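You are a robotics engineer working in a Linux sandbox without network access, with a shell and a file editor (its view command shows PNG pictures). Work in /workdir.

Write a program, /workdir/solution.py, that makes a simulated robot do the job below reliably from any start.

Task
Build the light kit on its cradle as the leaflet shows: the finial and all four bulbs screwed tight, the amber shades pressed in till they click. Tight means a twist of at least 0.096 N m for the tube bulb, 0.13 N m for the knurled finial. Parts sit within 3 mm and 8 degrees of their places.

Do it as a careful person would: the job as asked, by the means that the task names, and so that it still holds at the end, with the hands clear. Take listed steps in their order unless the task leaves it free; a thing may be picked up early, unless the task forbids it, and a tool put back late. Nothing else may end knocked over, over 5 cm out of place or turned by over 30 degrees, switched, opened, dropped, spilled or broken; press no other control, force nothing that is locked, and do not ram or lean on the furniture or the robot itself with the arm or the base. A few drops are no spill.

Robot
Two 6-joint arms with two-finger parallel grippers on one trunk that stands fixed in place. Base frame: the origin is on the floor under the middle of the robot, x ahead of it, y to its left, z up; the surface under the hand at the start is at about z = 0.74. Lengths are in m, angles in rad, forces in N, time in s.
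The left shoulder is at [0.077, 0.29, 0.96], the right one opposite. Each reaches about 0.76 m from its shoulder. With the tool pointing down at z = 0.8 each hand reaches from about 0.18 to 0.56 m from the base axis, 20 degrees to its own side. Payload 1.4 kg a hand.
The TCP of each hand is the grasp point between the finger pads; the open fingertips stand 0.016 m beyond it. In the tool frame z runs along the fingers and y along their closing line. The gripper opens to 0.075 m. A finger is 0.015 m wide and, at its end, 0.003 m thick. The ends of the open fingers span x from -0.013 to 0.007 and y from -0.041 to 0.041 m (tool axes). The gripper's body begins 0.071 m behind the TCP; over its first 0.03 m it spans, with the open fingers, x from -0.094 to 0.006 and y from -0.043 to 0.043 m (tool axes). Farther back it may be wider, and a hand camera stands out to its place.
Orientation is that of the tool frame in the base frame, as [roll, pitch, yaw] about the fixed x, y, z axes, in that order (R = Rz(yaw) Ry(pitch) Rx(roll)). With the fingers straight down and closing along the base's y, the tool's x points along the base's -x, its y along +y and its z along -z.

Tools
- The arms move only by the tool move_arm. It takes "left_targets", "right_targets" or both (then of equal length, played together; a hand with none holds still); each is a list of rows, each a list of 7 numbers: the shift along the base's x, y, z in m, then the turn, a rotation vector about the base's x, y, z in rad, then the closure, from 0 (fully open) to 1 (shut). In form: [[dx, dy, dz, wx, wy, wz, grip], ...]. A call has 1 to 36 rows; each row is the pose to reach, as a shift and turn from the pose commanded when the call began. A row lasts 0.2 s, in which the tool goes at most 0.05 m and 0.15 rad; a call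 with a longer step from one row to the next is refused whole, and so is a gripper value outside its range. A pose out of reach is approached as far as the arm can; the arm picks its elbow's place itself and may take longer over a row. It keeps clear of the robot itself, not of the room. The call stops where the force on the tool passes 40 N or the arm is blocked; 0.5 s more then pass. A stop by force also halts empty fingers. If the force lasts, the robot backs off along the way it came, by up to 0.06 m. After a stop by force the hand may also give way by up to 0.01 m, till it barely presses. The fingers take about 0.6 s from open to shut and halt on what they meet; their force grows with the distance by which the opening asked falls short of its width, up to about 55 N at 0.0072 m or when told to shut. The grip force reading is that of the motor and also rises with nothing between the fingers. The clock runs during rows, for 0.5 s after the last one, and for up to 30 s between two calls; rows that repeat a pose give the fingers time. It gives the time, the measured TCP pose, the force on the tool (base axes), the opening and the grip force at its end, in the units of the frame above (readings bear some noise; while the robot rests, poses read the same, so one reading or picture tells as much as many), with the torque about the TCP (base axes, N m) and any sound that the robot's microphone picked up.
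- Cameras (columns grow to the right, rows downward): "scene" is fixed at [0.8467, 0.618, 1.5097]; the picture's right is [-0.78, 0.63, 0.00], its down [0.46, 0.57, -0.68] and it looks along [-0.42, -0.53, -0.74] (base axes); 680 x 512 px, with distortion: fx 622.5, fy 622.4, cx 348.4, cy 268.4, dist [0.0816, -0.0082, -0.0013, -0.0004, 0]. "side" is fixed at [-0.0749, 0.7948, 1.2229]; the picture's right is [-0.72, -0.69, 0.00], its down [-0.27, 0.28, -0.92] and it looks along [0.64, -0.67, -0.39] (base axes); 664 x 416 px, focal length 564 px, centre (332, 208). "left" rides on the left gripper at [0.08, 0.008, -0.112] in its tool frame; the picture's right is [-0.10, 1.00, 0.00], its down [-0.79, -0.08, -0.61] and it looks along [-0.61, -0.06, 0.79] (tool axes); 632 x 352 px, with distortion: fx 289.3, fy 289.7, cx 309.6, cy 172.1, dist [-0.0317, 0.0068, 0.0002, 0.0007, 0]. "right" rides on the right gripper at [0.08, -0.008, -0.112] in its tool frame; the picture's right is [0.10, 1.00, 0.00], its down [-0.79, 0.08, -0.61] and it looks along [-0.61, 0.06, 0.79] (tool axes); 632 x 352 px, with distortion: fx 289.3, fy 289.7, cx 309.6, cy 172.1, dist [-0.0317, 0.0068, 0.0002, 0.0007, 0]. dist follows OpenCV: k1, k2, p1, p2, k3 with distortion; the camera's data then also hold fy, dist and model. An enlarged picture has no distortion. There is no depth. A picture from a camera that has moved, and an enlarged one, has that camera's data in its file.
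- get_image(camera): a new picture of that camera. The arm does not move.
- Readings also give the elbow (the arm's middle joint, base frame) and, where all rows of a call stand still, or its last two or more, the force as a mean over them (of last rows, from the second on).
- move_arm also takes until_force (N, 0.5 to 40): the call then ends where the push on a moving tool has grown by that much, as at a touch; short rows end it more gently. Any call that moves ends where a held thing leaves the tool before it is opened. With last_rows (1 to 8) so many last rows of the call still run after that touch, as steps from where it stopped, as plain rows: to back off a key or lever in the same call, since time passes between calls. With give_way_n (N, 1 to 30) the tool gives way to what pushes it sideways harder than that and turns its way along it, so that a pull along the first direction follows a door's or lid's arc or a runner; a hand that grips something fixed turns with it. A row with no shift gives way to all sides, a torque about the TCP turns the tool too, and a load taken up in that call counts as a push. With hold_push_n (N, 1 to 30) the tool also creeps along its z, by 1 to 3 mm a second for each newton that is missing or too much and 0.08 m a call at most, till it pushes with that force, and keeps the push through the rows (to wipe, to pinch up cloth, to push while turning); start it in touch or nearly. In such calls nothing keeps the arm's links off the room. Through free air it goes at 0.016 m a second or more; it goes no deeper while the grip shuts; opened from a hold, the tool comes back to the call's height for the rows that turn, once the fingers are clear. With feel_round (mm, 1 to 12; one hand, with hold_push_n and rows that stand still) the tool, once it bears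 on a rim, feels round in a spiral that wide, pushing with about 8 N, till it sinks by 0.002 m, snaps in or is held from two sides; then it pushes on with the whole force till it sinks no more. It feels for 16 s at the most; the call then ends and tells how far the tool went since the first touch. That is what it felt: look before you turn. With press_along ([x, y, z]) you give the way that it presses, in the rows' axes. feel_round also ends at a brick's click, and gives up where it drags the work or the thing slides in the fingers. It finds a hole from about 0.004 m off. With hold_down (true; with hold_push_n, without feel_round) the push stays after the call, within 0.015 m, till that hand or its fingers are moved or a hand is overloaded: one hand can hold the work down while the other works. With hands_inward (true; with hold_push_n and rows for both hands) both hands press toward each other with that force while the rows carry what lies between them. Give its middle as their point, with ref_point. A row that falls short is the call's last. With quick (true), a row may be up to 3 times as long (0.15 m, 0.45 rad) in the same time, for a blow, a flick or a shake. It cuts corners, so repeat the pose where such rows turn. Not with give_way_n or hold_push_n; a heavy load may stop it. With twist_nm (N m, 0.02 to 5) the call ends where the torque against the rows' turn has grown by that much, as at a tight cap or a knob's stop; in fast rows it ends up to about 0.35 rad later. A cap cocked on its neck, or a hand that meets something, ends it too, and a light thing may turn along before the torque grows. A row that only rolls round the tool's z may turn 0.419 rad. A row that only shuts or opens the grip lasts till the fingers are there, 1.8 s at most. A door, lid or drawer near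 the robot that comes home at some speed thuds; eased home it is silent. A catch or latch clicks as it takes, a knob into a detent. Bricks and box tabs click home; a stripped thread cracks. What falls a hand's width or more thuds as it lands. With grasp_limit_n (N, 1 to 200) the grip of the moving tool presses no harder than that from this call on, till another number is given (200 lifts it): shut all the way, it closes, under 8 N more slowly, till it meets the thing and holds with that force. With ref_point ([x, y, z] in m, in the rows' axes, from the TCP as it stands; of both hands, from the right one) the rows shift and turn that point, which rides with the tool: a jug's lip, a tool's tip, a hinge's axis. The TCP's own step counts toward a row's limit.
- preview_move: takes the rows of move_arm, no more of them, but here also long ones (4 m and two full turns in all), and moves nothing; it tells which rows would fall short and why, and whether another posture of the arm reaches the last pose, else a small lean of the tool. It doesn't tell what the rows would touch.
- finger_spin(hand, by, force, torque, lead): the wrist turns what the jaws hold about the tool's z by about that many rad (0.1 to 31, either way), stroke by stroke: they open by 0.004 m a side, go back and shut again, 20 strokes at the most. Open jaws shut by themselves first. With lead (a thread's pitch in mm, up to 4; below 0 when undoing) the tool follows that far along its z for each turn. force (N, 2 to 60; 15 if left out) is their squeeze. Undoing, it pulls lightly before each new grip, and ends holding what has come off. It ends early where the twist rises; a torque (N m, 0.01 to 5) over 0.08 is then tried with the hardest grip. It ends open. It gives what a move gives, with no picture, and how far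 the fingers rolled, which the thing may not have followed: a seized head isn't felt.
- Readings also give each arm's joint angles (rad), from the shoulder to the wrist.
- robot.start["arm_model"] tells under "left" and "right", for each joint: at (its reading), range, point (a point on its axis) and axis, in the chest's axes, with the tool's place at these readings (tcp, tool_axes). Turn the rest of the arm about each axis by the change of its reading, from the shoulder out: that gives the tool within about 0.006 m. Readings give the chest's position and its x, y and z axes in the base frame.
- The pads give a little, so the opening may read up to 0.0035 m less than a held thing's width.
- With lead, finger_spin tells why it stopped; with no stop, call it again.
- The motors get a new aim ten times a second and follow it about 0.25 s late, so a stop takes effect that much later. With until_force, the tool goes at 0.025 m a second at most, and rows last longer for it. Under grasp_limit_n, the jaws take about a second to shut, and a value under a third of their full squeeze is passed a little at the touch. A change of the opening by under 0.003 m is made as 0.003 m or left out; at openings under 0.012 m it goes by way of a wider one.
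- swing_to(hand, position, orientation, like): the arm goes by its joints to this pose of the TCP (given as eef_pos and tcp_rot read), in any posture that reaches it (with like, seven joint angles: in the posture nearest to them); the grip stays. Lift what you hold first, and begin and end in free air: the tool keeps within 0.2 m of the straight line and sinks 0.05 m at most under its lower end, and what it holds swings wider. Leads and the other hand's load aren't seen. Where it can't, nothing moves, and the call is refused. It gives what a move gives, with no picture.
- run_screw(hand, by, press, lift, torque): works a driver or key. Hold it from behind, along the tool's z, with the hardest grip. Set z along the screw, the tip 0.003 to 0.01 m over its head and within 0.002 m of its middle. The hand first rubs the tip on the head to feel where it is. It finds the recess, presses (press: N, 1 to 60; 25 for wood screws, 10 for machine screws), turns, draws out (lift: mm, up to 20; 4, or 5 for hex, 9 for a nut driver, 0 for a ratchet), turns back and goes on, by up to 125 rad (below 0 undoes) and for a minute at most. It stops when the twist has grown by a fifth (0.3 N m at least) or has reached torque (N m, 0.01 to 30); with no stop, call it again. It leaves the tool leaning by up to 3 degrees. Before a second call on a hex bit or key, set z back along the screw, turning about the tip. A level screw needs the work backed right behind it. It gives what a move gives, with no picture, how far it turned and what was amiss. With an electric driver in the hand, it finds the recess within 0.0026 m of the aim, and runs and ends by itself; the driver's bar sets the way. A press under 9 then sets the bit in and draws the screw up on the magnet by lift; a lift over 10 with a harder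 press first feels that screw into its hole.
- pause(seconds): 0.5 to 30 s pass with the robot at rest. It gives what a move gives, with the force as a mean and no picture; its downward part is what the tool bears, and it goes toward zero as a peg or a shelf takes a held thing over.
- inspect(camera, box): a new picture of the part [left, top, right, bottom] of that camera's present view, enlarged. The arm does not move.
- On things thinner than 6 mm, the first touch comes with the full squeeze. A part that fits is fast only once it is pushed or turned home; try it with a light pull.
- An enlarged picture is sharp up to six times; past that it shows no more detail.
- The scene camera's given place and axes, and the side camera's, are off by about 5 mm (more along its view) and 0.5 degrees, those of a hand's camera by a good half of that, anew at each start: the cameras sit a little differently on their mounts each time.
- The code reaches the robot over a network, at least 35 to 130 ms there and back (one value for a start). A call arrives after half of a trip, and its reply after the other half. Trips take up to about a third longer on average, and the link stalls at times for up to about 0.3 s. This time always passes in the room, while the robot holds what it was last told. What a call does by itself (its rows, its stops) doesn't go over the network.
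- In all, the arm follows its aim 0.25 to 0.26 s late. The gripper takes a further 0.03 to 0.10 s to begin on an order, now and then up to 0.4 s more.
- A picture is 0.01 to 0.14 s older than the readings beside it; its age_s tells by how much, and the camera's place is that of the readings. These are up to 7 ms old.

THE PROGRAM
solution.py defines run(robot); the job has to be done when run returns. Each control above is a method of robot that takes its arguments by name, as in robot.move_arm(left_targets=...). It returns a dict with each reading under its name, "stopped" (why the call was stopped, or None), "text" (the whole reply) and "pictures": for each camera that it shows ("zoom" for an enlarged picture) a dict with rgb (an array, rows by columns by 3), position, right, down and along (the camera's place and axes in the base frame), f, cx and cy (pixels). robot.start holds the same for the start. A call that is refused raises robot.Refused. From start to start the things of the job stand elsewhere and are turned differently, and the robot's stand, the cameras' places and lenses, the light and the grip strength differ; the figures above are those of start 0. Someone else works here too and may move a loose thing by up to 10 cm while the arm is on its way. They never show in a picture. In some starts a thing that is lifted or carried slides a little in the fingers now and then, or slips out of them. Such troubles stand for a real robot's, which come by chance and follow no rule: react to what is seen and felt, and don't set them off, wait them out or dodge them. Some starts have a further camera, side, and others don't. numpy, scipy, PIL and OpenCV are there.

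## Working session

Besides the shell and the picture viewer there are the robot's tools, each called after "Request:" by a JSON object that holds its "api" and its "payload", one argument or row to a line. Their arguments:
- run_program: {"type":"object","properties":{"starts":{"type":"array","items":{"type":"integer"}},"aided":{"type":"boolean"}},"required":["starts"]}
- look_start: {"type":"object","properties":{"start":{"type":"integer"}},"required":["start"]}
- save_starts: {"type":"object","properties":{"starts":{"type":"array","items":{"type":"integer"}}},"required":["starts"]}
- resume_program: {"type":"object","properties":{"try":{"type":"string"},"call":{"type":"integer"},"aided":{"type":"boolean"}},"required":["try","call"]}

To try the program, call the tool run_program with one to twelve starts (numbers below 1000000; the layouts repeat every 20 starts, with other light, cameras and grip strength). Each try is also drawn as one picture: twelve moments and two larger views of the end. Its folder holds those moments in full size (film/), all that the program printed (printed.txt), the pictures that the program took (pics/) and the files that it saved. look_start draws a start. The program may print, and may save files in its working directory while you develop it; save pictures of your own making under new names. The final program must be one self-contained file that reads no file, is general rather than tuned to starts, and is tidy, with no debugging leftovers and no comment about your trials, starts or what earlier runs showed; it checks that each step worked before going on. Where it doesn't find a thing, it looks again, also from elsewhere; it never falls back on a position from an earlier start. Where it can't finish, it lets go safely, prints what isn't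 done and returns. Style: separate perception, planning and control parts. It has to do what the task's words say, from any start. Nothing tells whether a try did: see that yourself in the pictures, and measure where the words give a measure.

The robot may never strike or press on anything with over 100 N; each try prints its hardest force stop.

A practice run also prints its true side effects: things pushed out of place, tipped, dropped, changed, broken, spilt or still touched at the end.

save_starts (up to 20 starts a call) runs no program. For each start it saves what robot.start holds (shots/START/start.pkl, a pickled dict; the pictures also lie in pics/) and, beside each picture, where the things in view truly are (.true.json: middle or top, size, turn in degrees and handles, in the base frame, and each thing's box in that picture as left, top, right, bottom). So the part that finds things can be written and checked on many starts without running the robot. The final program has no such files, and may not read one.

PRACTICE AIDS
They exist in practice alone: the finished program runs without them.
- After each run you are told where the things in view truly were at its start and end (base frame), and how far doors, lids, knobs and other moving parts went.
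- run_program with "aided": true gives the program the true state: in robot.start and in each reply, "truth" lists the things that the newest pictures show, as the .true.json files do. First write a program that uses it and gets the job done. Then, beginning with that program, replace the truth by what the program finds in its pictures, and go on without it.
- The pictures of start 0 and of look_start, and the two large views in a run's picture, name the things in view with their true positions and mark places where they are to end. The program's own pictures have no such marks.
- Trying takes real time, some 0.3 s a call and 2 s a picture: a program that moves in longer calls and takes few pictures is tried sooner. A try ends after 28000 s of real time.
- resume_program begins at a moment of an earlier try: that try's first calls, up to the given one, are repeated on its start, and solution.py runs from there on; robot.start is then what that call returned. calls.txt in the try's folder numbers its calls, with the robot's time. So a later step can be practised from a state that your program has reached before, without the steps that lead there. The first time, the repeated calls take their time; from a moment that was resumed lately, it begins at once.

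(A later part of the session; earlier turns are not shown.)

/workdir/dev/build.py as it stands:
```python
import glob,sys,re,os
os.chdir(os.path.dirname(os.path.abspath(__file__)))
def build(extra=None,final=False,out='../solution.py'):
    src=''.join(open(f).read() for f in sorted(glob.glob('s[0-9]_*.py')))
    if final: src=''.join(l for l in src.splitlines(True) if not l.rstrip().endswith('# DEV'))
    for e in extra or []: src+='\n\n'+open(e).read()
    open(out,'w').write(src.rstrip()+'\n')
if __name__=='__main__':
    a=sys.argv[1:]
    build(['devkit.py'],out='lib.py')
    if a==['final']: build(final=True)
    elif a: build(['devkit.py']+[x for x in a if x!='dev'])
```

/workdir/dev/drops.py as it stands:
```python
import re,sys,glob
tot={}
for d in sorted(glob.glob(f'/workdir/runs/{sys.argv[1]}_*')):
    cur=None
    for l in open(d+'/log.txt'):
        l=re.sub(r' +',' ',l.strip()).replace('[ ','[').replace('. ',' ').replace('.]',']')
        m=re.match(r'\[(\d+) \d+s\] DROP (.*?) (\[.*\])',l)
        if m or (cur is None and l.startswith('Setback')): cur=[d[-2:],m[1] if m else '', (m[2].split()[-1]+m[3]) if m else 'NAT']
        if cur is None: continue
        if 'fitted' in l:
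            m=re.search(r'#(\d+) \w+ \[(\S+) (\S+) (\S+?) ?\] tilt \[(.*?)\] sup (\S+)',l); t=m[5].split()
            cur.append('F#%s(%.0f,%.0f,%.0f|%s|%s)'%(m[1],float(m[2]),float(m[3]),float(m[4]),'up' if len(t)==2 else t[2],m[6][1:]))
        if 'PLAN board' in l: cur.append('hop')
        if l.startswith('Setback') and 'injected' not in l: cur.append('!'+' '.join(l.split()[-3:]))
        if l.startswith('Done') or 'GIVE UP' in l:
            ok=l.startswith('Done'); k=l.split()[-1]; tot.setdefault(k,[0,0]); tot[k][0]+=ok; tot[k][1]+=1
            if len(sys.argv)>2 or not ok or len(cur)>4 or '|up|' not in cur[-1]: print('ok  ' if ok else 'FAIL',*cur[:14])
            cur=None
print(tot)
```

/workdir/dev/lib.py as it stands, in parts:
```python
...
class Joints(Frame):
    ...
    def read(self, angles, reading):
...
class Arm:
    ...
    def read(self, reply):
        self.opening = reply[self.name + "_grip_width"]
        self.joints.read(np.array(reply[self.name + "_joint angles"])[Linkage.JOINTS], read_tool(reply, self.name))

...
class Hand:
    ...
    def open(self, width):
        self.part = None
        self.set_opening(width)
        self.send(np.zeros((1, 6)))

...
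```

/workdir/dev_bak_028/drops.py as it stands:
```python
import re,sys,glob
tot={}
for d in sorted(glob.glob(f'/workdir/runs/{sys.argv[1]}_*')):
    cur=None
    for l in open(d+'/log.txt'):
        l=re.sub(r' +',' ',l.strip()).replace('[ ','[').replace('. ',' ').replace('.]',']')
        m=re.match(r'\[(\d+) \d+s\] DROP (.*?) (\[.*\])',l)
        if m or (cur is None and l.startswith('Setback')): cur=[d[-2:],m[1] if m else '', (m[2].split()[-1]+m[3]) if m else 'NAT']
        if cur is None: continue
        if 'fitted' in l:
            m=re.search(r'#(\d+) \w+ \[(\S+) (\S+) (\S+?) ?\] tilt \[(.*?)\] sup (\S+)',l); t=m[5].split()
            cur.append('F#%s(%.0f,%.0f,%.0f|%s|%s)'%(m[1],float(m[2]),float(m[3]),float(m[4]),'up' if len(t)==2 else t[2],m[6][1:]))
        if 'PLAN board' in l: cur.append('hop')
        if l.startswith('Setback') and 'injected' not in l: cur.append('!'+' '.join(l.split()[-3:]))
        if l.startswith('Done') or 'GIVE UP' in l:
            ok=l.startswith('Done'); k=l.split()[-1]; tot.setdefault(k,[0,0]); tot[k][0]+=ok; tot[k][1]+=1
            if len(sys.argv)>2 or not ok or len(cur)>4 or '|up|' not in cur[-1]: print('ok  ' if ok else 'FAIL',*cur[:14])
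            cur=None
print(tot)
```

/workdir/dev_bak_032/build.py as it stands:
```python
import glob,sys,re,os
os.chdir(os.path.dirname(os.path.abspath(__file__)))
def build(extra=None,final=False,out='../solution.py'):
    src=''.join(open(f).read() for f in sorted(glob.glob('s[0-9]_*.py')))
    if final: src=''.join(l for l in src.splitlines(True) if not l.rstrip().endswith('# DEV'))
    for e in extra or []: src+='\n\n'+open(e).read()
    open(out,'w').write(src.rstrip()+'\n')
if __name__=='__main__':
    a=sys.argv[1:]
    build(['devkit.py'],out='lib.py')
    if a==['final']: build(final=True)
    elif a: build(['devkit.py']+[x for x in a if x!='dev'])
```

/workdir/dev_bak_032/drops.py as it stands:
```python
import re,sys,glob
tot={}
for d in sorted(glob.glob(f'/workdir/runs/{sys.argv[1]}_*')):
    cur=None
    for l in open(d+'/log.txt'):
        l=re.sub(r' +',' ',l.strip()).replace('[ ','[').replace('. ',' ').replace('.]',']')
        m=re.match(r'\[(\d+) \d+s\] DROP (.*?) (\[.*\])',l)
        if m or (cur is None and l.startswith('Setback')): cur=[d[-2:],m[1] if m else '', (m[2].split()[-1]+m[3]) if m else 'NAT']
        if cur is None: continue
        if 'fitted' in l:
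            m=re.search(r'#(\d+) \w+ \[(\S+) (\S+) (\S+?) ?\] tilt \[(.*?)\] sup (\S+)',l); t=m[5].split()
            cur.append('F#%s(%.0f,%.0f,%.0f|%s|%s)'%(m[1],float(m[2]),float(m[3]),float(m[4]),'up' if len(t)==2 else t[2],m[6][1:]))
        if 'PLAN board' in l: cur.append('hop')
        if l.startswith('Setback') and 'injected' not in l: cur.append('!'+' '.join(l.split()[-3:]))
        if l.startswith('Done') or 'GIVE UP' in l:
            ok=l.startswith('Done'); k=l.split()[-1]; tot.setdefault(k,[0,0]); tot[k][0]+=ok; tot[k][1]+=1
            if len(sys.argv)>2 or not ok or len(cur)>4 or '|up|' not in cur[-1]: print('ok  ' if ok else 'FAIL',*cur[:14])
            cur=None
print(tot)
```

Request:
{"api": "run_program", "payload": {
  "starts": [68,69,70,71,72,73,74,75,76,77,78,79]
}}

```text
start 68: the program ran to its end; ended at 367 s after 327 calls; force stops 0; side effects: none; picture: runs/033_start68/film.png
truly, at the start (base frame, m): shade cup middle [0.593, -0.02, 0.755], turned -90.0 degrees; socket sleeve middle [0.413, 0.47, 0.766], turned -90.0 degrees; shade cup middle [0.593, -0.11, 0.755], turned -90.0 degrees; socket sleeve middle [0.413, 0.412, 0.766], turned -90.0 degrees; shade cup middle [0.503, -0.02, 0.755], turned -90.0 degrees; socket sleeve middle [0.413, 0.354, 0.766], turned -90.0 degrees; shade cup middle [0.503, -0.11, 0.755], turned -90.0 degrees; socket sleeve middle [0.413, 0.296, 0.766], turned -90.0 degrees; center cap middle [0.383, 0.16, 0.756], turned -90.0 degrees; finial neck middle [0.383, 0.228, 0.76], turned -90.0 degrees; tube bulb middle [0.413, 0.035, 0.79], turned 90.0 degrees; amber shade middle [0.593, 0.43, 0.799], turned 90.0 degrees; tube bulb middle [0.413, -0.028, 0.79], turned 90.0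 degrees; amber shade middle [0.593, 0.335, 0.799], turned 90.0 degrees; tube bulb middle [0.413, -0.091, 0.79], turned 90.0 degrees; amber shade middle [0.498, 0.43, 0.799], turned 90.0 degrees
truly, at the end (base frame, m): shade cup middle [0.598, 0.234, 0.801], turned -105.0 degrees; socket sleeve middle [0.413, 0.47, 0.766], turned -90.0 degrees; shade cup middle [0.448, 0.086, 0.801], turned -81.0 degrees; socket sleeve middle [0.413, 0.412, 0.766], turned -90.0 degrees; shade cup middle [0.449, 0.234, 0.801], turned 127.0 degrees; socket sleeve middle [0.413, 0.354, 0.766], turned -90.0 degrees; shade cup middle [0.597, 0.086, 0.801], turned -34.0 degrees; socket sleeve middle [0.413, 0.296, 0.766], turned -90.0 degrees; center cap middle [0.523, 0.161, 0.808], turned -97.0 degrees; finial neck middle [0.383, 0.228, 0.76], turned -90.0 degrees; tube bulb middle [0.413, 0.035, 0.79], turned 90.0 degrees; amber shade middle [0.593, 0.43, 0.799], turned 90.0 degrees; tube bulb middle [0.413, -0.028, 0.79], turned 90.0 degrees; amber shade middle [0.593, 0.335, 0.799], turned 90.0 degrees; tube bulb middle [0.413, -0.091, 0.79], turned 90.0 degrees; amber shade middle [0.498, 0.43, 0.799], turned 90.0 degrees
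327 calls 367 s; 5 done; failed []

start 69: the program ran to its end; ended at 437 s after 358 calls; force stops 0; side effects: none; picture: runs/033_start69/film.png
truly, at the start (base frame, m): shade cup middle [0.593, -0.02, 0.755], turned -90.0 degrees; socket sleeve middle [0.413, 0.47, 0.766], turned -90.0 degrees; shade cup middle [0.593, -0.11, 0.755], turned -90.0 degrees; socket sleeve middle [0.413, 0.412, 0.766], turned -90.0 degrees; shade cup middle [0.503, -0.02, 0.755], turned -90.0 degrees; socket sleeve middle [0.413, 0.354, 0.766], turned -90.0 degrees; shade cup middle [0.503, -0.11, 0.755], turned -90.0 degrees; socket sleeve middle [0.413, 0.296, 0.766], turned -90.0 degrees; center cap middle [0.383, 0.16, 0.756], turned -90.0 degrees; finial neck middle [0.383, 0.228, 0.76], turned -90.0 degrees; tube bulb middle [0.413, 0.035, 0.79], turned 90.0 degrees; amber shade middle [0.593, 0.43, 0.799], turned 90.0 degrees; tube bulb middle [0.413, -0.028, 0.79], turned 90.0 degrees; amber shade middle [0.593, 0.335, 0.799], turned 90.0 degrees; tube bulb middle [0.413, -0.091, 0.79], turned 90.0 degrees; amber shade middle [0.498, 0.43, 0.799], turned 90.0 degrees
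truly, at the end (base frame, m): shade cup middle [0.448, 0.085, 0.801], turned -117.0 degrees; socket sleeve middle [0.413, 0.47, 0.766], turned -90.0 degrees; shade cup middle [0.598, 0.234, 0.801], turned -109.0 degrees; socket sleeve middle [0.413, 0.412, 0.766], turned -90.0 degrees; shade cup middle [0.45, 0.235, 0.801], turned 46.0 degrees; socket sleeve middle [0.413, 0.354, 0.766], turned -90.0 degrees; shade cup middle [0.597, 0.085, 0.801], turned -26.0 degrees; socket sleeve middle [0.413, 0.296, 0.766], turned -90.0 degrees; center cap middle [0.524, 0.16, 0.808], turned -52.0 degrees; finial neck middle [0.383, 0.228, 0.76], turned -90.0 degrees; tube bulb middle [0.413, 0.035, 0.79], turned 90.0 degrees; amber shade middle [0.593, 0.43, 0.799], turned 90.0 degrees; tube bulb middle [0.413, -0.028, 0.79], turned 90.0 degrees; amber shade middle [0.593, 0.335, 0.799], turned 90.0 degrees; tube bulb middle [0.413, -0.091, 0.79], turned 90.0 degrees; amber shade middle [0.498, 0.43, 0.799], turned 90.0 degrees
358 calls 437 s; 5 done; failed []

start 70: the program ran to its end; ended at 347 s after 296 calls; force stops 0; side effects: none; picture: runs/033_start70/film.png
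truly, at the start (base frame, m): shade cup middle [0.593, -0.02, 0.755], turned -90.0 degrees; socket sleeve middle [0.413, 0.47, 0.766], turned -90.0 degrees; shade cup middle [0.593, -0.11, 0.755], turned -90.0 degrees; socket sleeve middle [0.413, 0.412, 0.766], turned -90.0 degrees; shade cup middle [0.503, -0.02, 0.755], turned -90.0 degrees; socket sleeve middle [0.413, 0.354, 0.766], turned -90.0 degrees; shade cup middle [0.503, -0.11, 0.755], turned -90.0 degrees; socket sleeve middle [0.413, 0.296, 0.766], turned -90.0 degrees; center cap middle [0.383, 0.16, 0.756], turned -90.0 degrees; finial neck middle [0.383, 0.228, 0.76], turned -90.0 degrees; tube bulb middle [0.413, 0.035, 0.79], turned 90.0 degrees; amber shade middle [0.593, 0.43, 0.799], turned 90.0 degrees; tube bulb middle [0.413, -0.028, 0.79], turned 90.0 degrees; amber shade middle [0.593, 0.335, 0.799], turned 90.0 degrees; tube bulb middle [0.413, -0.091, 0.79], turned 90.0 degrees; amber shade middle [0.498, 0.43, 0.799], turned 90.0 degrees
truly, at the end (base frame, m): shade cup middle [0.449, 0.235, 0.801], turned -86.0 degrees; socket sleeve middle [0.413, 0.47, 0.766], turned -90.0 degrees; shade cup middle [0.449, 0.087, 0.801], turned -81.0 degrees; socket sleeve middle [0.413, 0.412, 0.766], turned -90.0 degrees; shade cup middle [0.598, 0.087, 0.801], turned -105.0 degrees; socket sleeve middle [0.413, 0.354, 0.766], turned -90.0 degrees; shade cup middle [0.598, 0.235, 0.801], turned 33.0 degrees; socket sleeve middle [0.413, 0.296, 0.766], turned -90.0 degrees; center cap middle [0.523, 0.159, 0.808], turned 114.0 degrees; finial neck middle [0.383, 0.228, 0.76], turned -90.0 degrees; tube bulb middle [0.413, 0.035, 0.79], turned 90.0 degrees; amber shade middle [0.593, 0.43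, 0.799], turned 90.0 degrees; tube bulb middle [0.413, -0.028, 0.79], turned 90.0 degrees; amber shade middle [0.593, 0.335, 0.799], turned 90.0 degrees; tube bulb middle [0.413, -0.091, 0.79], turned 90.0 degrees; amber shade middle [0.498, 0.43, 0.799], turned 90.0 degrees
296 calls 347 s; 5 done; failed []

start 71: the program ran to its end; ended at 451 s after 384 calls; force stops 0; side effects: none; picture: runs/033_start71/film.png
truly, at the start (base frame, m): shade cup middle [0.593, -0.02, 0.755], turned -90.0 degrees; socket sleeve middle [0.413, 0.47, 0.766], turned -90.0 degrees; shade cup middle [0.593, -0.11, 0.755], turned -90.0 degrees; socket sleeve middle [0.413, 0.412, 0.766], turned -90.0 degrees; shade cup middle [0.503, -0.02, 0.755], turned -90.0 degrees; socket sleeve middle [0.413, 0.354, 0.766], turned -90.0 degrees; shade cup middle [0.503, -0.11, 0.755], turned -90.0 degrees; socket sleeve middle [0.413, 0.296, 0.766], turned -90.0 degrees; center cap middle [0.383, 0.16, 0.756], turned -90.0 degrees; finial neck middle [0.383, 0.228, 0.76], turned -90.0 degrees; tube bulb middle [0.413, 0.035, 0.79], turned 90.0 degrees; amber shade middle [0.593, 0.43, 0.799], turned 90.0 degrees; tube bulb middle [0.413, -0.028, 0.79], turned 90.0 degrees; amber shade middle [0.593, 0.335, 0.799], turned 90.0 degrees; tube bulb middle [0.413, -0.091, 0.79], turned 90.0 degrees; amber shade middle [0.498, 0.43, 0.799], turned 90.0 degrees
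truly, at the end (base frame, m): shade cup middle [0.449, 0.234, 0.801], turned -17.0 degrees; socket sleeve middle [0.413, 0.47, 0.766], turned -90.0 degrees; shade cup middle [0.449, 0.086, 0.801], turned -59.0 degrees; socket sleeve middle [0.413, 0.412, 0.766], turned -90.0 degrees; shade cup middle [0.597, 0.235, 0.801], turned -27.0 degrees; socket sleeve middle [0.413, 0.354, 0.766], turned -90.0 degrees; shade cup middle [0.597, 0.085, 0.801], turned -25.0 degrees; socket sleeve middle [0.413, 0.296, 0.766], turned -90.0 degrees; center cap middle [0.523, 0.161, 0.808], turned -65.0 degrees; finial neck middle [0.383, 0.228, 0.76], turned -90.0 degrees; tube bulb middle [0.413, 0.035, 0.79], turned 90.0 degrees; amber shade middle [0.593, 0.43, 0.799], turned 90.0 degrees; tube bulb middle [0.413, -0.028, 0.79], turned 90.0 degrees; amber shade middle [0.593, 0.335, 0.799], turned 90.0 degrees; tube bulb middle [0.413, -0.091, 0.79], turned 90.0 degrees; amber shade middle [0.498, 0.43, 0.799], turned 90.0 degrees
384 calls 451 s; 5 done; failed []

start 72: the program ran to its end; ended at 560 s after 381 calls; force stops 0; side effects: none; picture: runs/033_start72/film.png
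truly, at the start (base frame, m): shade cup middle [0.593, -0.02, 0.755], turned -90.0 degrees; socket sleeve middle [0.413, 0.47, 0.766], turned -90.0 degrees; shade cup middle [0.593, -0.11, 0.755], turned -90.0 degrees; socket sleeve middle [0.413, 0.412, 0.766], turned -90.0 degrees; shade cup middle [0.503, -0.02, 0.755], turned -90.0 degrees; socket sleeve middle [0.413, 0.354, 0.766], turned -90.0 degrees; shade cup middle [0.503, -0.11, 0.755], turned -90.0 degrees; socket sleeve middle [0.413, 0.296, 0.766], turned -90.0 degrees; center cap middle [0.383, 0.16, 0.756], turned -90.0 degrees; finial neck middle [0.383, 0.228, 0.76], turned -90.0 degrees; tube bulb middle [0.413, 0.035, 0.79], turned 90.0 degrees; amber shade middle [0.593, 0.43, 0.799], turned 90.0 degrees; tube bulb middle [0.413, -0.028, 0.79], turned 90.0 degrees; amber shade middle [0.593, 0.335, 0.799], turned 90.0 degrees; tube bulb middle [0.413, -0.091, 0.79], turned 90.0 degrees; amber shade middle [0.498, 0.43, 0.799], turned 90.0 degrees
truly, at the end (base frame, m): shade cup middle [0.509, 0.094, 0.777], turned -85.0 degrees; socket sleeve middle [0.413, 0.47, 0.766], turned -90.0 degrees; shade cup middle [0.448, 0.087, 0.801], turned -75.0 degrees; socket sleeve middle [0.413, 0.412, 0.766], turned -90.0 degrees; shade cup middle [0.597, 0.235, 0.801], turned -85.0 degrees; socket sleeve middle [0.413, 0.354, 0.766], turned -90.0 degrees; shade cup middle [0.598, 0.086, 0.801], turned -25.0 degrees; socket sleeve middle [0.413, 0.296, 0.766], turned -90.0 degrees; center cap middle [0.523, 0.16, 0.808], turned -80.0 degrees; finial neck middle [0.383, 0.228, 0.76], turned -90.0 degrees; tube bulb middle [0.413, 0.035, 0.79], turned 90.0 degrees; amber shade middle [0.593, 0.43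, 0.799], turned 90.0 degrees; tube bulb middle [0.413, -0.028, 0.79], turned 90.0 degrees; amber shade middle [0.593, 0.335, 0.799], turned 90.0 degrees; tube bulb middle [0.413, -0.091, 0.79], turned 90.0 degrees; amber shade middle [0.498, 0.43, 0.799], turned 90.0 degrees
381 calls 560 s; 4 done;  no cup is within reach;  no cup is within reach;  no cup is within reach;  no cup is within reach; failed ['near left cup']

start 73: the program ran to its end; ended at 305 s after 284 calls; force stops 0; side effects: none; picture: runs/033_start73/film.png
truly, at the start (base frame, m): shade cup middle [0.593, -0.02, 0.755], turned -90.0 degrees; socket sleeve middle [0.413, 0.47, 0.766], turned -90.0 degrees; shade cup middle [0.593, -0.11, 0.755], turned -90.0 degrees; socket sleeve middle [0.413, 0.412, 0.766], turned -90.0 degrees; shade cup middle [0.503, -0.02, 0.755], turned -90.0 degrees; socket sleeve middle [0.413, 0.354, 0.766], turned -90.0 degrees; shade cup middle [0.503, -0.11, 0.755], turned -90.0 degrees; socket sleeve middle [0.413, 0.296, 0.766], turned -90.0 degrees; center cap middle [0.383, 0.16, 0.756], turned -90.0 degrees; finial neck middle [0.383, 0.228, 0.76], turned -90.0 degrees; tube bulb middle [0.413, 0.035, 0.79], turned 90.0 degrees; amber shade middle [0.593, 0.43, 0.799], turned 90.0 degrees; tube bulb middle [0.413, -0.028, 0.79], turned 90.0 degrees; amber shade middle [0.593, 0.335, 0.799], turned 90.0 degrees; tube bulb middle [0.413, -0.091, 0.79], turned 90.0 degrees; amber shade middle [0.498, 0.43, 0.799], turned 90.0 degrees
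truly, at the end (base frame, m): shade cup middle [0.45, 0.235, 0.801], turned -16.0 degrees; socket sleeve middle [0.413, 0.47, 0.766], turned -90.0 degrees; shade cup middle [0.448, 0.087, 0.801], turned -65.0 degrees; socket sleeve middle [0.413, 0.412, 0.766], turned -90.0 degrees; shade cup middle [0.597, 0.086, 0.801], turned -100.0 degrees; socket sleeve middle [0.413, 0.354, 0.766], turned -90.0 degrees; shade cup middle [0.598, 0.234, 0.801], turned 20.0 degrees; socket sleeve middle [0.413, 0.296, 0.766], turned -90.0 degrees; center cap middle [0.524, 0.16, 0.808], turned -80.0 degrees; finial neck middle [0.383, 0.228, 0.76], turned -90.0 degrees; tube bulb middle [0.413, 0.035, 0.79], turned 90.0 degrees; amber shade middle [0.593, 0.43, 0.799], turned 90.0 degrees; tube bulb middle [0.413, -0.028, 0.79], turned 90.0 degrees; amber shade middle [0.593, 0.335, 0.799], turned 90.0 degrees; tube bulb middle [0.413, -0.091, 0.79], turned 90.0 degrees; amber shade middle [0.498, 0.43, 0.799], turned 90.0 degrees
284 calls 305 s; 5 done; failed []

start 74: the program ran to its end; ended at 676 s after 484 calls; force stops 0; side effects: none; picture: runs/033_start74/film.png
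truly, at the start (base frame, m): shade cup middle [0.593, -0.02, 0.755], turned -90.0 degrees; socket sleeve middle [0.413, 0.47, 0.766], turned -90.0 degrees; shade cup middle [0.593, -0.11, 0.755], turned -90.0 degrees; socket sleeve middle [0.413, 0.412, 0.766], turned -90.0 degrees; shade cup middle [0.503, -0.02, 0.755], turned -90.0 degrees; socket sleeve middle [0.413, 0.354, 0.766], turned -90.0 degrees; shade cup middle [0.503, -0.11, 0.755], turned -90.0 degrees; socket sleeve middle [0.413, 0.296, 0.766], turned -90.0 degrees; center cap middle [0.383, 0.16, 0.756], turned -90.0 degrees; finial neck middle [0.383, 0.228, 0.76], turned -90.0 degrees; tube bulb middle [0.413, 0.035, 0.79], turned 90.0 degrees; amber shade middle [0.593, 0.43, 0.799], turned 90.0 degrees; tube bulb middle [0.413, -0.028, 0.79], turned 90.0 degrees; amber shade middle [0.593, 0.335, 0.799], turned 90.0 degrees; tube bulb middle [0.413, -0.091, 0.79], turned 90.0 degrees; amber shade middle [0.498, 0.43, 0.799], turned 90.0 degrees
truly, at the end (base frame, m): shade cup middle [0.447, 0.086, 0.801], turned -168.0 degrees; socket sleeve middle [0.413, 0.47, 0.766], turned -90.0 degrees; shade cup middle [0.598, 0.234, 0.801], turned -110.0 degrees; socket sleeve middle [0.413, 0.412, 0.766], turned -90.0 degrees; shade cup middle [0.449, 0.235, 0.801], turned 132.0 degrees; socket sleeve middle [0.413, 0.354, 0.766], turned -90.0 degrees; shade cup middle [0.596, 0.085, 0.801], turned -26.0 degrees; socket sleeve middle [0.413, 0.296, 0.766], turned -90.0 degrees; center cap middle [0.523, 0.161, 0.808], turned -68.0 degrees; finial neck middle [0.383, 0.228, 0.76], turned -90.0 degrees; tube bulb middle [0.413, 0.035, 0.79], turned 90.0 degrees; amber shade middle [0.593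, 0.43, 0.799], turned 90.0 degrees; tube bulb middle [0.413, -0.028, 0.79], turned 90.0 degrees; amber shade middle [0.593, 0.335, 0.799], turned 90.0 degrees; tube bulb middle [0.413, -0.091, 0.79], turned 90.0 degrees; amber shade middle [0.498, 0.43, 0.799], turned 90.0 degrees
484 calls 676 s; 5 done;  the cup left the fingers;  the cup left the fingers;  the cup left the fingers;  no cup is within reach;  no cup is within reach;  no cup is within reach; failed []

start 75: the program ran to its end; ended at 388 s after 324 calls; force stops 0; side effects: none; picture: runs/033_start75/film.png
truly, at the start (base frame, m): shade cup middle [0.593, -0.02, 0.755], turned -90.0 degrees; socket sleeve middle [0.413, 0.47, 0.766], turned -90.0 degrees; shade cup middle [0.593, -0.11, 0.755], turned -90.0 degrees; socket sleeve middle [0.413, 0.412, 0.766], turned -90.0 degrees; shade cup middle [0.503, -0.02, 0.755], turned -90.0 degrees; socket sleeve middle [0.413, 0.354, 0.766], turned -90.0 degrees; shade cup middle [0.503, -0.11, 0.755], turned -90.0 degrees; socket sleeve middle [0.413, 0.296, 0.766], turned -90.0 degrees; center cap middle [0.383, 0.16, 0.756], turned -90.0 degrees; finial neck middle [0.383, 0.228, 0.76], turned -90.0 degrees; tube bulb middle [0.413, 0.035, 0.79], turned 90.0 degrees; amber shade middle [0.593, 0.43, 0.799], turned 90.0 degrees; tube bulb middle [0.413, -0.028, 0.79], turned 90.0 degrees; amber shade middle [0.593, 0.335, 0.799], turned 90.0 degrees; tube bulb middle [0.413, -0.091, 0.79], turned 90.0 degrees; amber shade middle [0.498, 0.43, 0.799], turned 90.0 degrees
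truly, at the end (base frame, m): shade cup middle [0.598, 0.235, 0.801], turned -20.0 degrees; socket sleeve middle [0.413, 0.47, 0.766], turned -90.0 degrees; shade cup middle [0.448, 0.085, 0.801], turned -81.0 degrees; socket sleeve middle [0.413, 0.412, 0.766], turned -90.0 degrees; shade cup middle [0.449, 0.234, 0.801], turned -161.0 degrees; socket sleeve middle [0.413, 0.354, 0.766], turned -90.0 degrees; shade cup middle [0.598, 0.086, 0.801], turned -25.0 degrees; socket sleeve middle [0.413, 0.296, 0.766], turned -90.0 degrees; center cap middle [0.523, 0.161, 0.808], turned -85.0 degrees; finial neck middle [0.383, 0.228, 0.76], turned -90.0 degrees; tube bulb middle [0.413, 0.035, 0.79], turned 90.0 degrees; amber shade middle [0.593, 0.43, 0.799], turned 90.0 degrees; tube bulb middle [0.413, -0.028, 0.79], turned 90.0 degrees; amber shade middle [0.593, 0.335, 0.799], turned 90.0 degrees; tube bulb middle [0.413, -0.091, 0.79], turned 90.0 degrees; amber shade middle [0.498, 0.43, 0.799], turned 90.0 degrees
324 calls 388 s; 5 done;  the cup isn't where it should be; failed []

start 76: the program ran to its end; ended at 437 s after 372 calls; force stops 0; side effects: none; picture: runs/033_start76/film.png
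truly, at the start (base frame, m): shade cup middle [0.593, -0.02, 0.755], turned -90.0 degrees; socket sleeve middle [0.413, 0.47, 0.766], turned -90.0 degrees; shade cup middle [0.593, -0.11, 0.755], turned -90.0 degrees; socket sleeve middle [0.413, 0.412, 0.766], turned -90.0 degrees; shade cup middle [0.503, -0.02, 0.755], turned -90.0 degrees; socket sleeve middle [0.413, 0.354, 0.766], turned -90.0 degrees; shade cup middle [0.503, -0.11, 0.755], turned -90.0 degrees; socket sleeve middle [0.413, 0.296, 0.766], turned -90.0 degrees; center cap middle [0.383, 0.16, 0.756], turned -90.0 degrees; finial neck middle [0.383, 0.228, 0.76], turned -90.0 degrees; tube bulb middle [0.413, 0.035, 0.79], turned 90.0 degrees; amber shade middle [0.593, 0.43, 0.799], turned 90.0 degrees; tube bulb middle [0.413, -0.028, 0.79], turned 90.0 degrees; amber shade middle [0.593, 0.335, 0.799], turned 90.0 degrees; tube bulb middle [0.413, -0.091, 0.79], turned 90.0 degrees; amber shade middle [0.498, 0.43, 0.799], turned 90.0 degrees
truly, at the end (base frame, m): shade cup middle [0.597, 0.235, 0.801], turned -59.0 degrees; socket sleeve middle [0.413, 0.47, 0.766], turned -90.0 degrees; shade cup middle [0.449, 0.086, 0.801], turned -84.0 degrees; socket sleeve middle [0.413, 0.412, 0.766], turned -90.0 degrees; shade cup middle [0.45, 0.234, 0.801], turned 163.0 degrees; socket sleeve middle [0.413, 0.354, 0.766], turned -90.0 degrees; shade cup middle [0.598, 0.086, 0.801], turned -30.0 degrees; socket sleeve middle [0.413, 0.296, 0.766], turned -90.0 degrees; center cap middle [0.523, 0.16, 0.808], turned -85.0 degrees; finial neck middle [0.383, 0.228, 0.76], turned -90.0 degrees; tube bulb middle [0.413, 0.035, 0.79], turned 90.0 degrees; amber shade middle [0.593, 0.43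, 0.799], turned 90.0 degrees; tube bulb middle [0.413, -0.028, 0.79], turned 90.0 degrees; amber shade middle [0.593, 0.335, 0.799], turned 90.0 degrees; tube bulb middle [0.413, -0.091, 0.79], turned 90.0 degrees; amber shade middle [0.498, 0.43, 0.799], turned 90.0 degrees
372 calls 437 s; 5 done; failed []

start 77: the program ran to its end; ended at 652 s after 442 calls; force stops 0; side effects: none; picture: runs/033_start77/film.png
truly, at the start (base frame, m): shade cup middle [0.593, -0.02, 0.755], turned -90.0 degrees; socket sleeve middle [0.413, 0.47, 0.766], turned -90.0 degrees; shade cup middle [0.593, -0.11, 0.755], turned -90.0 degrees; socket sleeve middle [0.413, 0.412, 0.766], turned -90.0 degrees; shade cup middle [0.503, -0.02, 0.755], turned -90.0 degrees; socket sleeve middle [0.413, 0.354, 0.766], turned -90.0 degrees; shade cup middle [0.503, -0.11, 0.755], turned -90.0 degrees; socket sleeve middle [0.413, 0.296, 0.766], turned -90.0 degrees; center cap middle [0.383, 0.16, 0.756], turned -90.0 degrees; finial neck middle [0.383, 0.228, 0.76], turned -90.0 degrees; tube bulb middle [0.413, 0.035, 0.79], turned 90.0 degrees; amber shade middle [0.593, 0.43, 0.799], turned 90.0 degrees; tube bulb middle [0.413, -0.028, 0.79], turned 90.0 degrees; amber shade middle [0.593, 0.335, 0.799], turned 90.0 degrees; tube bulb middle [0.413, -0.091, 0.79], turned 90.0 degrees; amber shade middle [0.498, 0.43, 0.799], turned 90.0 degrees
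truly, at the end (base frame, m): shade cup middle [0.448, 0.086, 0.801], turned -89.0 degrees; socket sleeve middle [0.413, 0.47, 0.766], turned -90.0 degrees; shade cup middle [0.596, 0.085, 0.801], turned -85.0 degrees; socket sleeve middle [0.413, 0.412, 0.766], turned -90.0 degrees; shade cup middle [0.597, 0.235, 0.801], turned -42.0 degrees; socket sleeve middle [0.413, 0.354, 0.766], turned -90.0 degrees; shade cup middle [0.496, 0.079, 0.776], turned -108.0 degrees; socket sleeve middle [0.413, 0.296, 0.766], turned -90.0 degrees; center cap middle [0.524, 0.16, 0.808], turned -114.0 degrees; finial neck middle [0.383, 0.228, 0.76], turned -90.0 degrees; tube bulb middle [0.413, 0.035, 0.79], turned 90.0 degrees; amber shade middle [0.593, 0.43, 0.799], turned 90.0 degrees; tube bulb middle [0.413, -0.028, 0.79], turned 90.0 degrees; amber shade middle [0.593, 0.335, 0.799], turned 90.0 degrees; tube bulb middle [0.413, -0.091, 0.79], turned 90.0 degrees; amber shade middle [0.498, 0.43, 0.799], turned 90.0 degrees
442 calls 651 s; 4 done;  the cup isn't where it should be;  no cup is within reach;  no cup is within reach;  no cup is within reach;  no cup is within reach; failed ['near left cup']

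start 78: the program ran to its end; ended at 404 s after 345 calls; force stops 0; side effects: none; picture: runs/033_start78/film.png
truly, at the start (base frame, m): shade cup middle [0.593, -0.02, 0.755], turned -90.0 degrees; socket sleeve middle [0.413, 0.47, 0.766], turned -90.0 degrees; shade cup middle [0.593, -0.11, 0.755], turned -90.0 degrees; socket sleeve middle [0.413, 0.412, 0.766], turned -90.0 degrees; shade cup middle [0.503, -0.02, 0.755], turned -90.0 degrees; socket sleeve middle [0.413, 0.354, 0.766], turned -90.0 degrees; shade cup middle [0.503, -0.11, 0.755], turned -90.0 degrees; socket sleeve middle [0.413, 0.296, 0.766], turned -90.0 degrees; center cap middle [0.383, 0.16, 0.756], turned -90.0 degrees; finial neck middle [0.383, 0.228, 0.76], turned -90.0 degrees; tube bulb middle [0.413, 0.035, 0.79], turned 90.0 degrees; amber shade middle [0.593, 0.43, 0.799], turned 90.0 degrees; tube bulb middle [0.413, -0.028, 0.79], turned 90.0 degrees; amber shade middle [0.593, 0.335, 0.799], turned 90.0 degrees; tube bulb middle [0.413, -0.091, 0.79], turned 90.0 degrees; amber shade middle [0.498, 0.43, 0.799], turned 90.0 degrees
truly, at the end (base frame, m): shade cup middle [0.597, 0.234, 0.801], turned -95.0 degrees; socket sleeve middle [0.413, 0.47, 0.766], turned -90.0 degrees; shade cup middle [0.449, 0.085, 0.801], turned -64.0 degrees; socket sleeve middle [0.413, 0.412, 0.766], turned -90.0 degrees; shade cup middle [0.598, 0.086, 0.801], turned -109.0 degrees; socket sleeve middle [0.413, 0.354, 0.766], turned -90.0 degrees; shade cup middle [0.448, 0.234, 0.801], turned -135.0 degrees; socket sleeve middle [0.413, 0.296, 0.766], turned -90.0 degrees; center cap middle [0.524, 0.16, 0.808], turned -80.0 degrees; finial neck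 middle [0.383, 0.228, 0.76], turned -90.0 degrees; tube bulb middle [0.413, 0.035, 0.79], turned 90.0 degrees; amber shade middle [0.593, 0.43, 0.799], turned 90.0 degrees; tube bulb middle [0.413, -0.028, 0.79], turned 90.0 degrees; amber shade middle [0.593, 0.335, 0.799], turned 90.0 degrees; tube bulb middle [0.413, -0.091, 0.79], turned 90.0 degrees; amber shade middle [0.498, 0.43, 0.799], turned 90.0 degrees
345 calls 404 s; 5 done;  a part has been moved;  the cup left the fingers; failed []

start 79: the program ran to its end; ended at 359 s after 315 calls; force stops 0; side effects: none; picture: runs/033_start79/film.png
truly, at the start (base frame, m): shade cup middle [0.593, -0.02, 0.755], turned -90.0 degrees; socket sleeve middle [0.413, 0.47, 0.766], turned -90.0 degrees; shade cup middle [0.593, -0.11, 0.755], turned -90.0 degrees; socket sleeve middle [0.413, 0.412, 0.766], turned -90.0 degrees; shade cup middle [0.503, -0.02, 0.755], turned -90.0 degrees; socket sleeve middle [0.413, 0.354, 0.766], turned -90.0 degrees; shade cup middle [0.503, -0.11, 0.755], turned -90.0 degrees; socket sleeve middle [0.413, 0.296, 0.766], turned -90.0 degrees; center cap middle [0.383, 0.16, 0.756], turned -90.0 degrees; finial neck middle [0.383, 0.228, 0.76], turned -90.0 degrees; tube bulb middle [0.413, 0.035, 0.79], turned 90.0 degrees; amber shade middle [0.593, 0.43, 0.799], turned 90.0 degrees; tube bulb middle [0.413, -0.028, 0.79], turned 90.0 degrees; amber shade middle [0.593, 0.335, 0.799], turned 90.0 degrees; tube bulb middle [0.413, -0.091, 0.79], turned 90.0 degrees; amber shade middle [0.498, 0.43, 0.799], turned 90.0 degrees
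truly, at the end (base frame, m): shade cup middle [0.598, 0.234, 0.801], turned -50.0 degrees; socket sleeve middle [0.413, 0.47, 0.766], turned -90.0 degrees; shade cup middle [0.449, 0.086, 0.801], turned -94.0 degrees; socket sleeve middle [0.413, 0.412, 0.766], turned -90.0 degrees; shade cup middle [0.45, 0.234, 0.801], turned -64.0 degrees; socket sleeve middle [0.413, 0.354, 0.766], turned -90.0 degrees; shade cup middle [0.598, 0.086, 0.801], turned -25.0 degrees; socket sleeve middle [0.413, 0.296, 0.766], turned -90.0 degrees; center cap middle [0.524, 0.159, 0.808], turned -85.0 degrees; finial neck middle [0.383, 0.228, 0.76], turned -90.0 degrees; tube bulb middle [0.413, 0.035, 0.79], turned 90.0 degrees; amber shade middle [0.593, 0.43, 0.799], turned 90.0 degrees; tube bulb middle [0.413, -0.028, 0.79], turned 90.0 degrees; amber shade middle [0.593, 0.335, 0.799], turned 90.0 degrees; tube bulb middle [0.413, -0.091, 0.79], turned 90.0 degrees; amber shade middle [0.498, 0.43, 0.799], turned 90.0 degrees
315 calls 359 s; 5 done;  the cup isn't where it should be; failed []
```

```bash
cd /workdir; python3 dev/drops.py 033 2>&1 | tail -30 | cut -c1-220; grep -h "PLAN drag" runs/033_start*/log.txt | cut -c1-140
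```

```text
ok   68 84 cup[64 -82 111] F#38(10,-136,12|-1|.84)
ok   68 267 cup[29 -267 75] F#75(35,-287,-0|up|.79) hop
ok   69 111 cup[76 -70 114] F#44(102,-131,12|-1|.66) F#50(14,-179,-0|up|.81)
ok   70 64 cap[-14 3 129] F#33(-65,-8,23|0.61|.56)
ok   71 78 cap[-64 1 128] F#38(-84,-4,-0|up|.84) F#41(-116,0,0|up|.82)
ok   71 142 cup[67 -80 112] F#52(44,-103,-0|up|.78) F#55(-8,-145,-0|up|.80)
ok   71 317 cup[54 -178 48] F#91(64,-180,-0|up|.80) hop
FAIL 72 273 cup[-25 0 124] F#90(-12,-61,24|0.5|.86) !is within reach F#102(-12,-61,24|0.5|.85) !is within reach F#114(-12,-61,24|0.5|.81) !is within reach F#122(-17,-60,31|-0.24|.53) !is within reach
ok   74 66 cap[-64 2 128] F#34(-84,1,0|up|.84) F#37(-116,4,0|up|.83)
ok   74 122 cup[66 -81 114] F#48(31,-82,-0|up|.73) F#51(-20,-147,-0|up|.79) !left the fingers !left the fingers F#56(-25,-145,-0|up|.79)
ok   74 206 cup[8 -66 127] F#67(-4,-94,0|up|.73) hop !left the fingers F#75(55,-176,-0|up|.80) hop
ok   74 317 cup[-64 -83 115] F#92(-46,-111,26|-0.72|.59) !is within reach F#94(-3,-94,13|-1|.49) F#95(-38,-107,15|0.8|.39) F#97(-44,-112,25|-0.76|.64) !is within reach F#99(-3,-94,13|-1|.49) F#100(-44,-112,25|-0.77|.71) 
ok   75 120 cup[74 -72 113] F#49(11,-126,12|-1|.86)
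ok   76 101 cup[73 -77 111] F#38(28,-129,12|-1|.82)
ok   76 170 cup[-3 -217 50] F#52(16,-236,-0|up|.75) hop
ok   76 267 cup[14 -197 85] F#75(3,-194,12|-1|.90) hop F#82(7,-303,-0|up|.76) hop
ok   77 130 cup[18 -134 113] F#49(2,-155,0|up|.77) !it should be F#52(-58,-219,-0|up|.78)
FAIL 77 311 cup[-67 -37 111] F#99(-39,-77,35|0.41|.48) !is within reach F#112(-39,-77,35|0.41|.50) !is within reach F#125(-42,-75,41|0.43|.49) !is within reach F#138(-36,-78,30|0.43|.54) !is within reach
ok   78  NAT !has been moved F#36(-191,44,44|-0.45|.47)
ok   78 143 cup[2 -170 114] F#55(-7,-187,-0|up|.77) hop
ok   78  NAT !left the fingers F#74(66,-271,-0|up|.76)
ok   79  NAT !it should be F#43(-55,-129,-0|up|.80)
{'cap': [11, 11], 'cup': [37, 39]}
[118 117s] PLAN drag right [  70. -180.    6.] [-55.   5.   0.] yaw 65 lean 40
[288 325s] PLAN drag right [ 102. -131.    6.] [-35. -45.   0.] yaw 40 lean 45
[85 98s] PLAN drag left [-85.  -4.   7.] [-35.   5.   0.] yaw -20 lean 20
[149 172s] PLAN drag left [  44. -103.    6.] [-65. -45.   0.] yaw -45 lean 30
[73 69s] PLAN drag left [-84.   1.   7.] [-35.   5.   0.] yaw -20 lean 20
[129 135s] PLAN drag left [ 31. -82.   6.] [-55. -65.   0.] yaw -40 lean 30
[258 276s] PLAN drag left [ -55. -129.    7.] [ 35. -25.   0.] yaw -35 lean 20
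```

```bash
cd /workdir; grep -n "tags\|\.last" dev/devkit.py dev/*.py | grep -v "^dev/lib.py\|^dev/s[0-9]" | cut -c1-140 | head; python3 dev/build.py final; python3 - <<'E'
import ast,re,collections
src=open('/workdir/solution.py').read(); t=ast.parse(src)
names=collections.Counter(re.findall(r'[A-Za-z_]\w*',src))
for n in ast.walk(t):
    if isinstance(n,(ast.FunctionDef,ast.ClassDef)) and names[n.name]<2: print('unused def',n.name)
    if isinstance(n,ast.Name) and isinstance(n.ctx,ast.Store) and names[n.id]<2: print('unused name',n.id,n.lineno)
    if isinstance(n,ast.Attribute) and isinstance(n.ctx,ast.Store) and names[n.attr]<2: print('unused attr',n.attr,n.lineno)
for f in ast.walk(t):
    if isinstance(f,ast.FunctionDef):
        st={n.id for n in ast.walk(f) if isinstance(n,ast.Name) and isinstance(n.ctx,ast.Store)}|{a.arg for a in f.args.args}
        ld={n.id for n in ast.walk(f) if isinstance(n,ast.Name) and isinstance(n.ctx,ast.Load)}
        if st-ld-{'_','self'}: print('unused local',f.name,st-ld-{'_','self'})
print(len(src.splitlines()), 'lines; longer than 120:',sum(len(l)>120 for l in src.splitlines()), max(map(len,src.splitlines())))
print([l for l in src.splitlines() if 'DEV' in l or 'print(' in l])
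E
```

```text
dev/ba.py:32:            tags=predict_outline.tags
dev/ba.py:44:                gr=(unit((o.points[m]-s.foot)*(1,1,0))*G[m]).sum(1); i=tags[m].astype(int); f=tags[m]-i
unused def __getitem__
unused def __len__
unused local contour {'spacing', 'view'}
unused local align {'part'}
2226 lines; longer than 120: 19 128
['            print("Setback:", trouble)', '                print("Done:", self.todo.pop(0).name)', '        print("Not done: " + ", ".join(place.name for place in self.todo) if self.todo else "The light kit is built.")']
```

```bash
cd /workdir && cat dev/ed.py; cat dev/devkit.py | cut -c1-200
```

```text
F=dict(a='s1_base.py',m='s2_models.py',v='s3_vision.py',b='s4_belief.py',p='s5_plan.py',c='s6_control.py',j='s7_job.py',k='devkit.py')
def sub(key, old, new):
    path='/workdir/dev/'+F[key]; s=open(path).read(); assert s.count(old)==1, (path, s.count(old), old); open(path,'w').write(s.replace(old,new))
def cut(key, start, end, new):
    """replace from start up to (not including) end"""
    path='/workdir/dev/'+F[key]; s=open(path).read(); assert s.count(start)==1, (path, s.count(start), start)
    i=s.index(start); j=s.index(end,i+1) if end else len(s); open(path,'w').write(s[:i]+new+s[j:])
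import pickle, os, sys, time, json
np.set_printoptions(precision=2, suppress=True, linewidth=170)
class Proxy:
    def __init__(s, robot): s._r = robot; s.start = robot.start; s.Refused = robot.Refused; s.calls = 0; s.truth = dict(robot.start).get('truth'); s.time = robot.start['time']
    def __getattr__(s, name):
        f = getattr(s._r, name)
        def call(**kw):
            r = f(**kw); s.calls += 1
            if r.get('truth') is not None: s.truth = r['truth']
            s.time = r.get('time', s.time)
            return r
        return call
class Dev:
    robot = None; n = 0; verbose = 1; images = True; log = []
    def wrap(s, robot): s.robot = Proxy(robot); return s.robot
    def say(s, *a, **k): print('[%d %.0fs]' % (s.robot.calls, s.robot.time), *a, flush=True, **k)
    stop_after = None; resume = None
    skip = False
    def missing(s, job):
        s.say('missing', job.scene.missing())
        if s.skip:
            for kind in job.scene.missing():
                print('Setback SKIP', kind); s.robot.get_image(camera='scene')
                PARTS[kind] -= 1; job.todo.remove([p for p in job.todo if p.kind == kind][-1])
            if s.skip == job.todo[0].name: pass
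    def lifted(s, job): pass
    def setback(s, job): s.robot.get_image(camera='scene'); s.save(job, 'setback')
    def enough(s, job): return s.stop_after and s.stop_after not in [p.name for p in job.todo]
    def plan(s, part, goal, p): s.say('PLAN', s.describe(part, goal, p))
    def describe(s, part, goal, p):
        ends = [p.hold.tool(T, spin) for T, spin in ((part.pose, p.take_spin), (goal.home, p.put_spin))]
        return '%s %s %s%s c%.2f h%.0f l%.0f b%.0f %s %s' % (goal.name + (str((goal.foot * 1000).round()) + str(goal.home[:3, 2].round(1)) if goal.name == 'board' else ''), p.arm.name, (part.foot[:2] 
            ' '.join('%.0f/%.0f' % (yaw_of(T) / DEG, np.arctan2(-T[2, 0], -T[2, 2]) / DEG) for T in ends), (np.array(p.sweep) / DEG).round())
    def run(s, robot):
        robot = s.wrap(robot); out = sys.stdout; sys.stdout = open('log.txt', 'w', buffering=1)
        try:
            if s.resume:
                start = os.getcwd().split('_start')[-1]
                job = s.load(s.resume.replace('#', start))
            else: job = Job(robot)
            job.work()
        except Exception:
            import traceback; print('Setback CRASH', traceback.format_exc())
        finally:
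            sys.stdout = out; L = open('log.txt').read().split('\n')
            print('%d calls %.0f s;' % (robot.calls, robot.time), sum(l.startswith('Done') for l in L), 'done;', *[l[8:70] + ';' for l in L if 'Setback' in l and 'injected' not in l][:8], L[-2][:100])
    def looked(s, scene, arm, sights, confirmed, part=None):
        s.n += 1
        allm = np.concatenate([[0.], *confirmed.values()])
        low = ['%s%.2f' % (getattr(b, 'kind', 'tool'), np.mean(m)) for b, m in confirmed.items() if len(m) >= 15 and np.mean(m) < 0.25 and getattr(b, 'kind', '') in PARTS and not b.mounted]
        if s.verbose and (low or s.verbose > 1): s.say('look', s.n, arm.name, '%d pts %.2f' % (len(allm), allm.mean()), *low)
        with open('looks.pkl', 'ab') as f:
            pickle.dump(dict(n=s.n, arm=arm.name, calls=[g.view.call for g in sights], cam=arm.camera.pose, board=scene.board.pose, things=[(t.kind, t.pose, t.parent is not None, t.support) for t in s
        if not s.images: return
        ims = []
        for g in sights:
            v = g.view; v.pose = g.camera.pose; o = g.predict(v); im = v.rgb.astype(np.uint8).copy()
            for p in o.pixels: cv2.circle(im, tuple(np.round(p * 16).astype(int).tolist()), 14, (255, 0, 0), -1, cv2.LINE_AA, 4)
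            ims.append(cv2.resize(im, (632, 352)))
        cv2.imwrite('look%03d.jpg' % s.n, np.hstack(ims)[:, :, ::-1], [cv2.IMWRITE_JPEG_QUALITY, 88])
    def moved(s, hand, rows, options):
        r = hand.reply; h = hand.name
        if s.verbose > 1 or r['stopped'] or 'reach' in r['text'] or 'heard' in r:
            extra = [l for l in r['text'].split('\n') if not l.startswith(('left_', 'right_', 'time', 'chest', 'left joints', 'right joints'))]
            s.say(h[0], len(rows), 'rows', hand.pose[:3, 3] * 1000, 'F', np.array(r[h + '_contact_force']), 'T', np.array(r[h + '_ft_torque']), 'w %.1f g %.0f' % (r[h + '_grip_width'] * 1000, r[h + '_
    def snapped(s, shift, doubt):
        m = shift @ np.linalg.solve(doubt + 4 * np.eye(2), shift)
        if m > 6: s.say('SURPRISE %.0f' % m, shift, np.sqrt(doubt.diagonal()))
    def sought(s, part, scores, slight, motions):
        if scores.max() > scores[slight].max() + 0.03: s.say('JUMP', part.kind, '%.2f>%.2f' % (scores.max(), scores[slight].max()), gap(part.pose, motions[scores.argmax()] @ part.pose) * 1000)
    def tell(s, tag, part):
        s.say(tag, '#%d' % s.n, part.kind, (part.foot * 1000).round(1), 'tilt', (part.axis[:2] / DEG).round(1) if part.upright else part.axis, 'sup %.2f' % part.support)
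    def save(s, obj, tag=''):
        class P(pickle.Pickler):
            def persistent_id(p, o):
                if isinstance(o, type) and globals().get(o.__name__) is o: return ('cls', o.__name__)
                if isinstance(o, Shape): return ('shape', [k for k, v in SHAPES.items() if v is o][0])
                if o is s.robot: return ('robot', '')
                if isinstance(o, dict) and 'pictures' in o and 'text' in o: return ('reply', {k: v for k, v in o.items() if k != 'pictures'})
        with open('ck%04d.pkl' % s.robot.calls, 'wb') as f: P(f).dump((obj, s.robot.calls, s.n))
        s.say('checkpoint', tag)
    def load(s, path):
        class U(pickle.Unpickler):
            def persistent_load(u, pid): return {'cls': lambda n: globals()[n], 'shape': lambda n: SHAPES[n], 'robot': lambda n: s.robot, 'reply': lambda d: d}[pid[0]](pid[1])
        obj, calls, s.n = U(open(path, 'rb')).load()
        if s.robot: s.robot.calls = calls
        return obj
DEV = Dev()
def nominal(scene):
    c = np.array([.523, .16]); parts = {}
    def add(k, x, y, z=0.):
        t = scene.add(k, pose(p=(x - c[0], y - c[1], z)), spread((1, 1, .1), .1)); parts.setdefault(k, []).append(t)
    add('cap', .383, .16); add('neck', .383, .228); add('pin', .383, .228); add('finial', .383, .092)
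    for x in (.503, .593):
        for y in (-.11, -.02): add('cup', x, y)
    for y in (.296, .354, .412, .47): add('sleeve', .413, y); add('peg', .413, y)
    for y in (.035, -.028, -.091, -.154): add('bulb', .413, y, .003); add('holder', .413, y)
    for x in (.498, .593):
        for y in (.335, .43): add('shade', x, y)
    return parts
```

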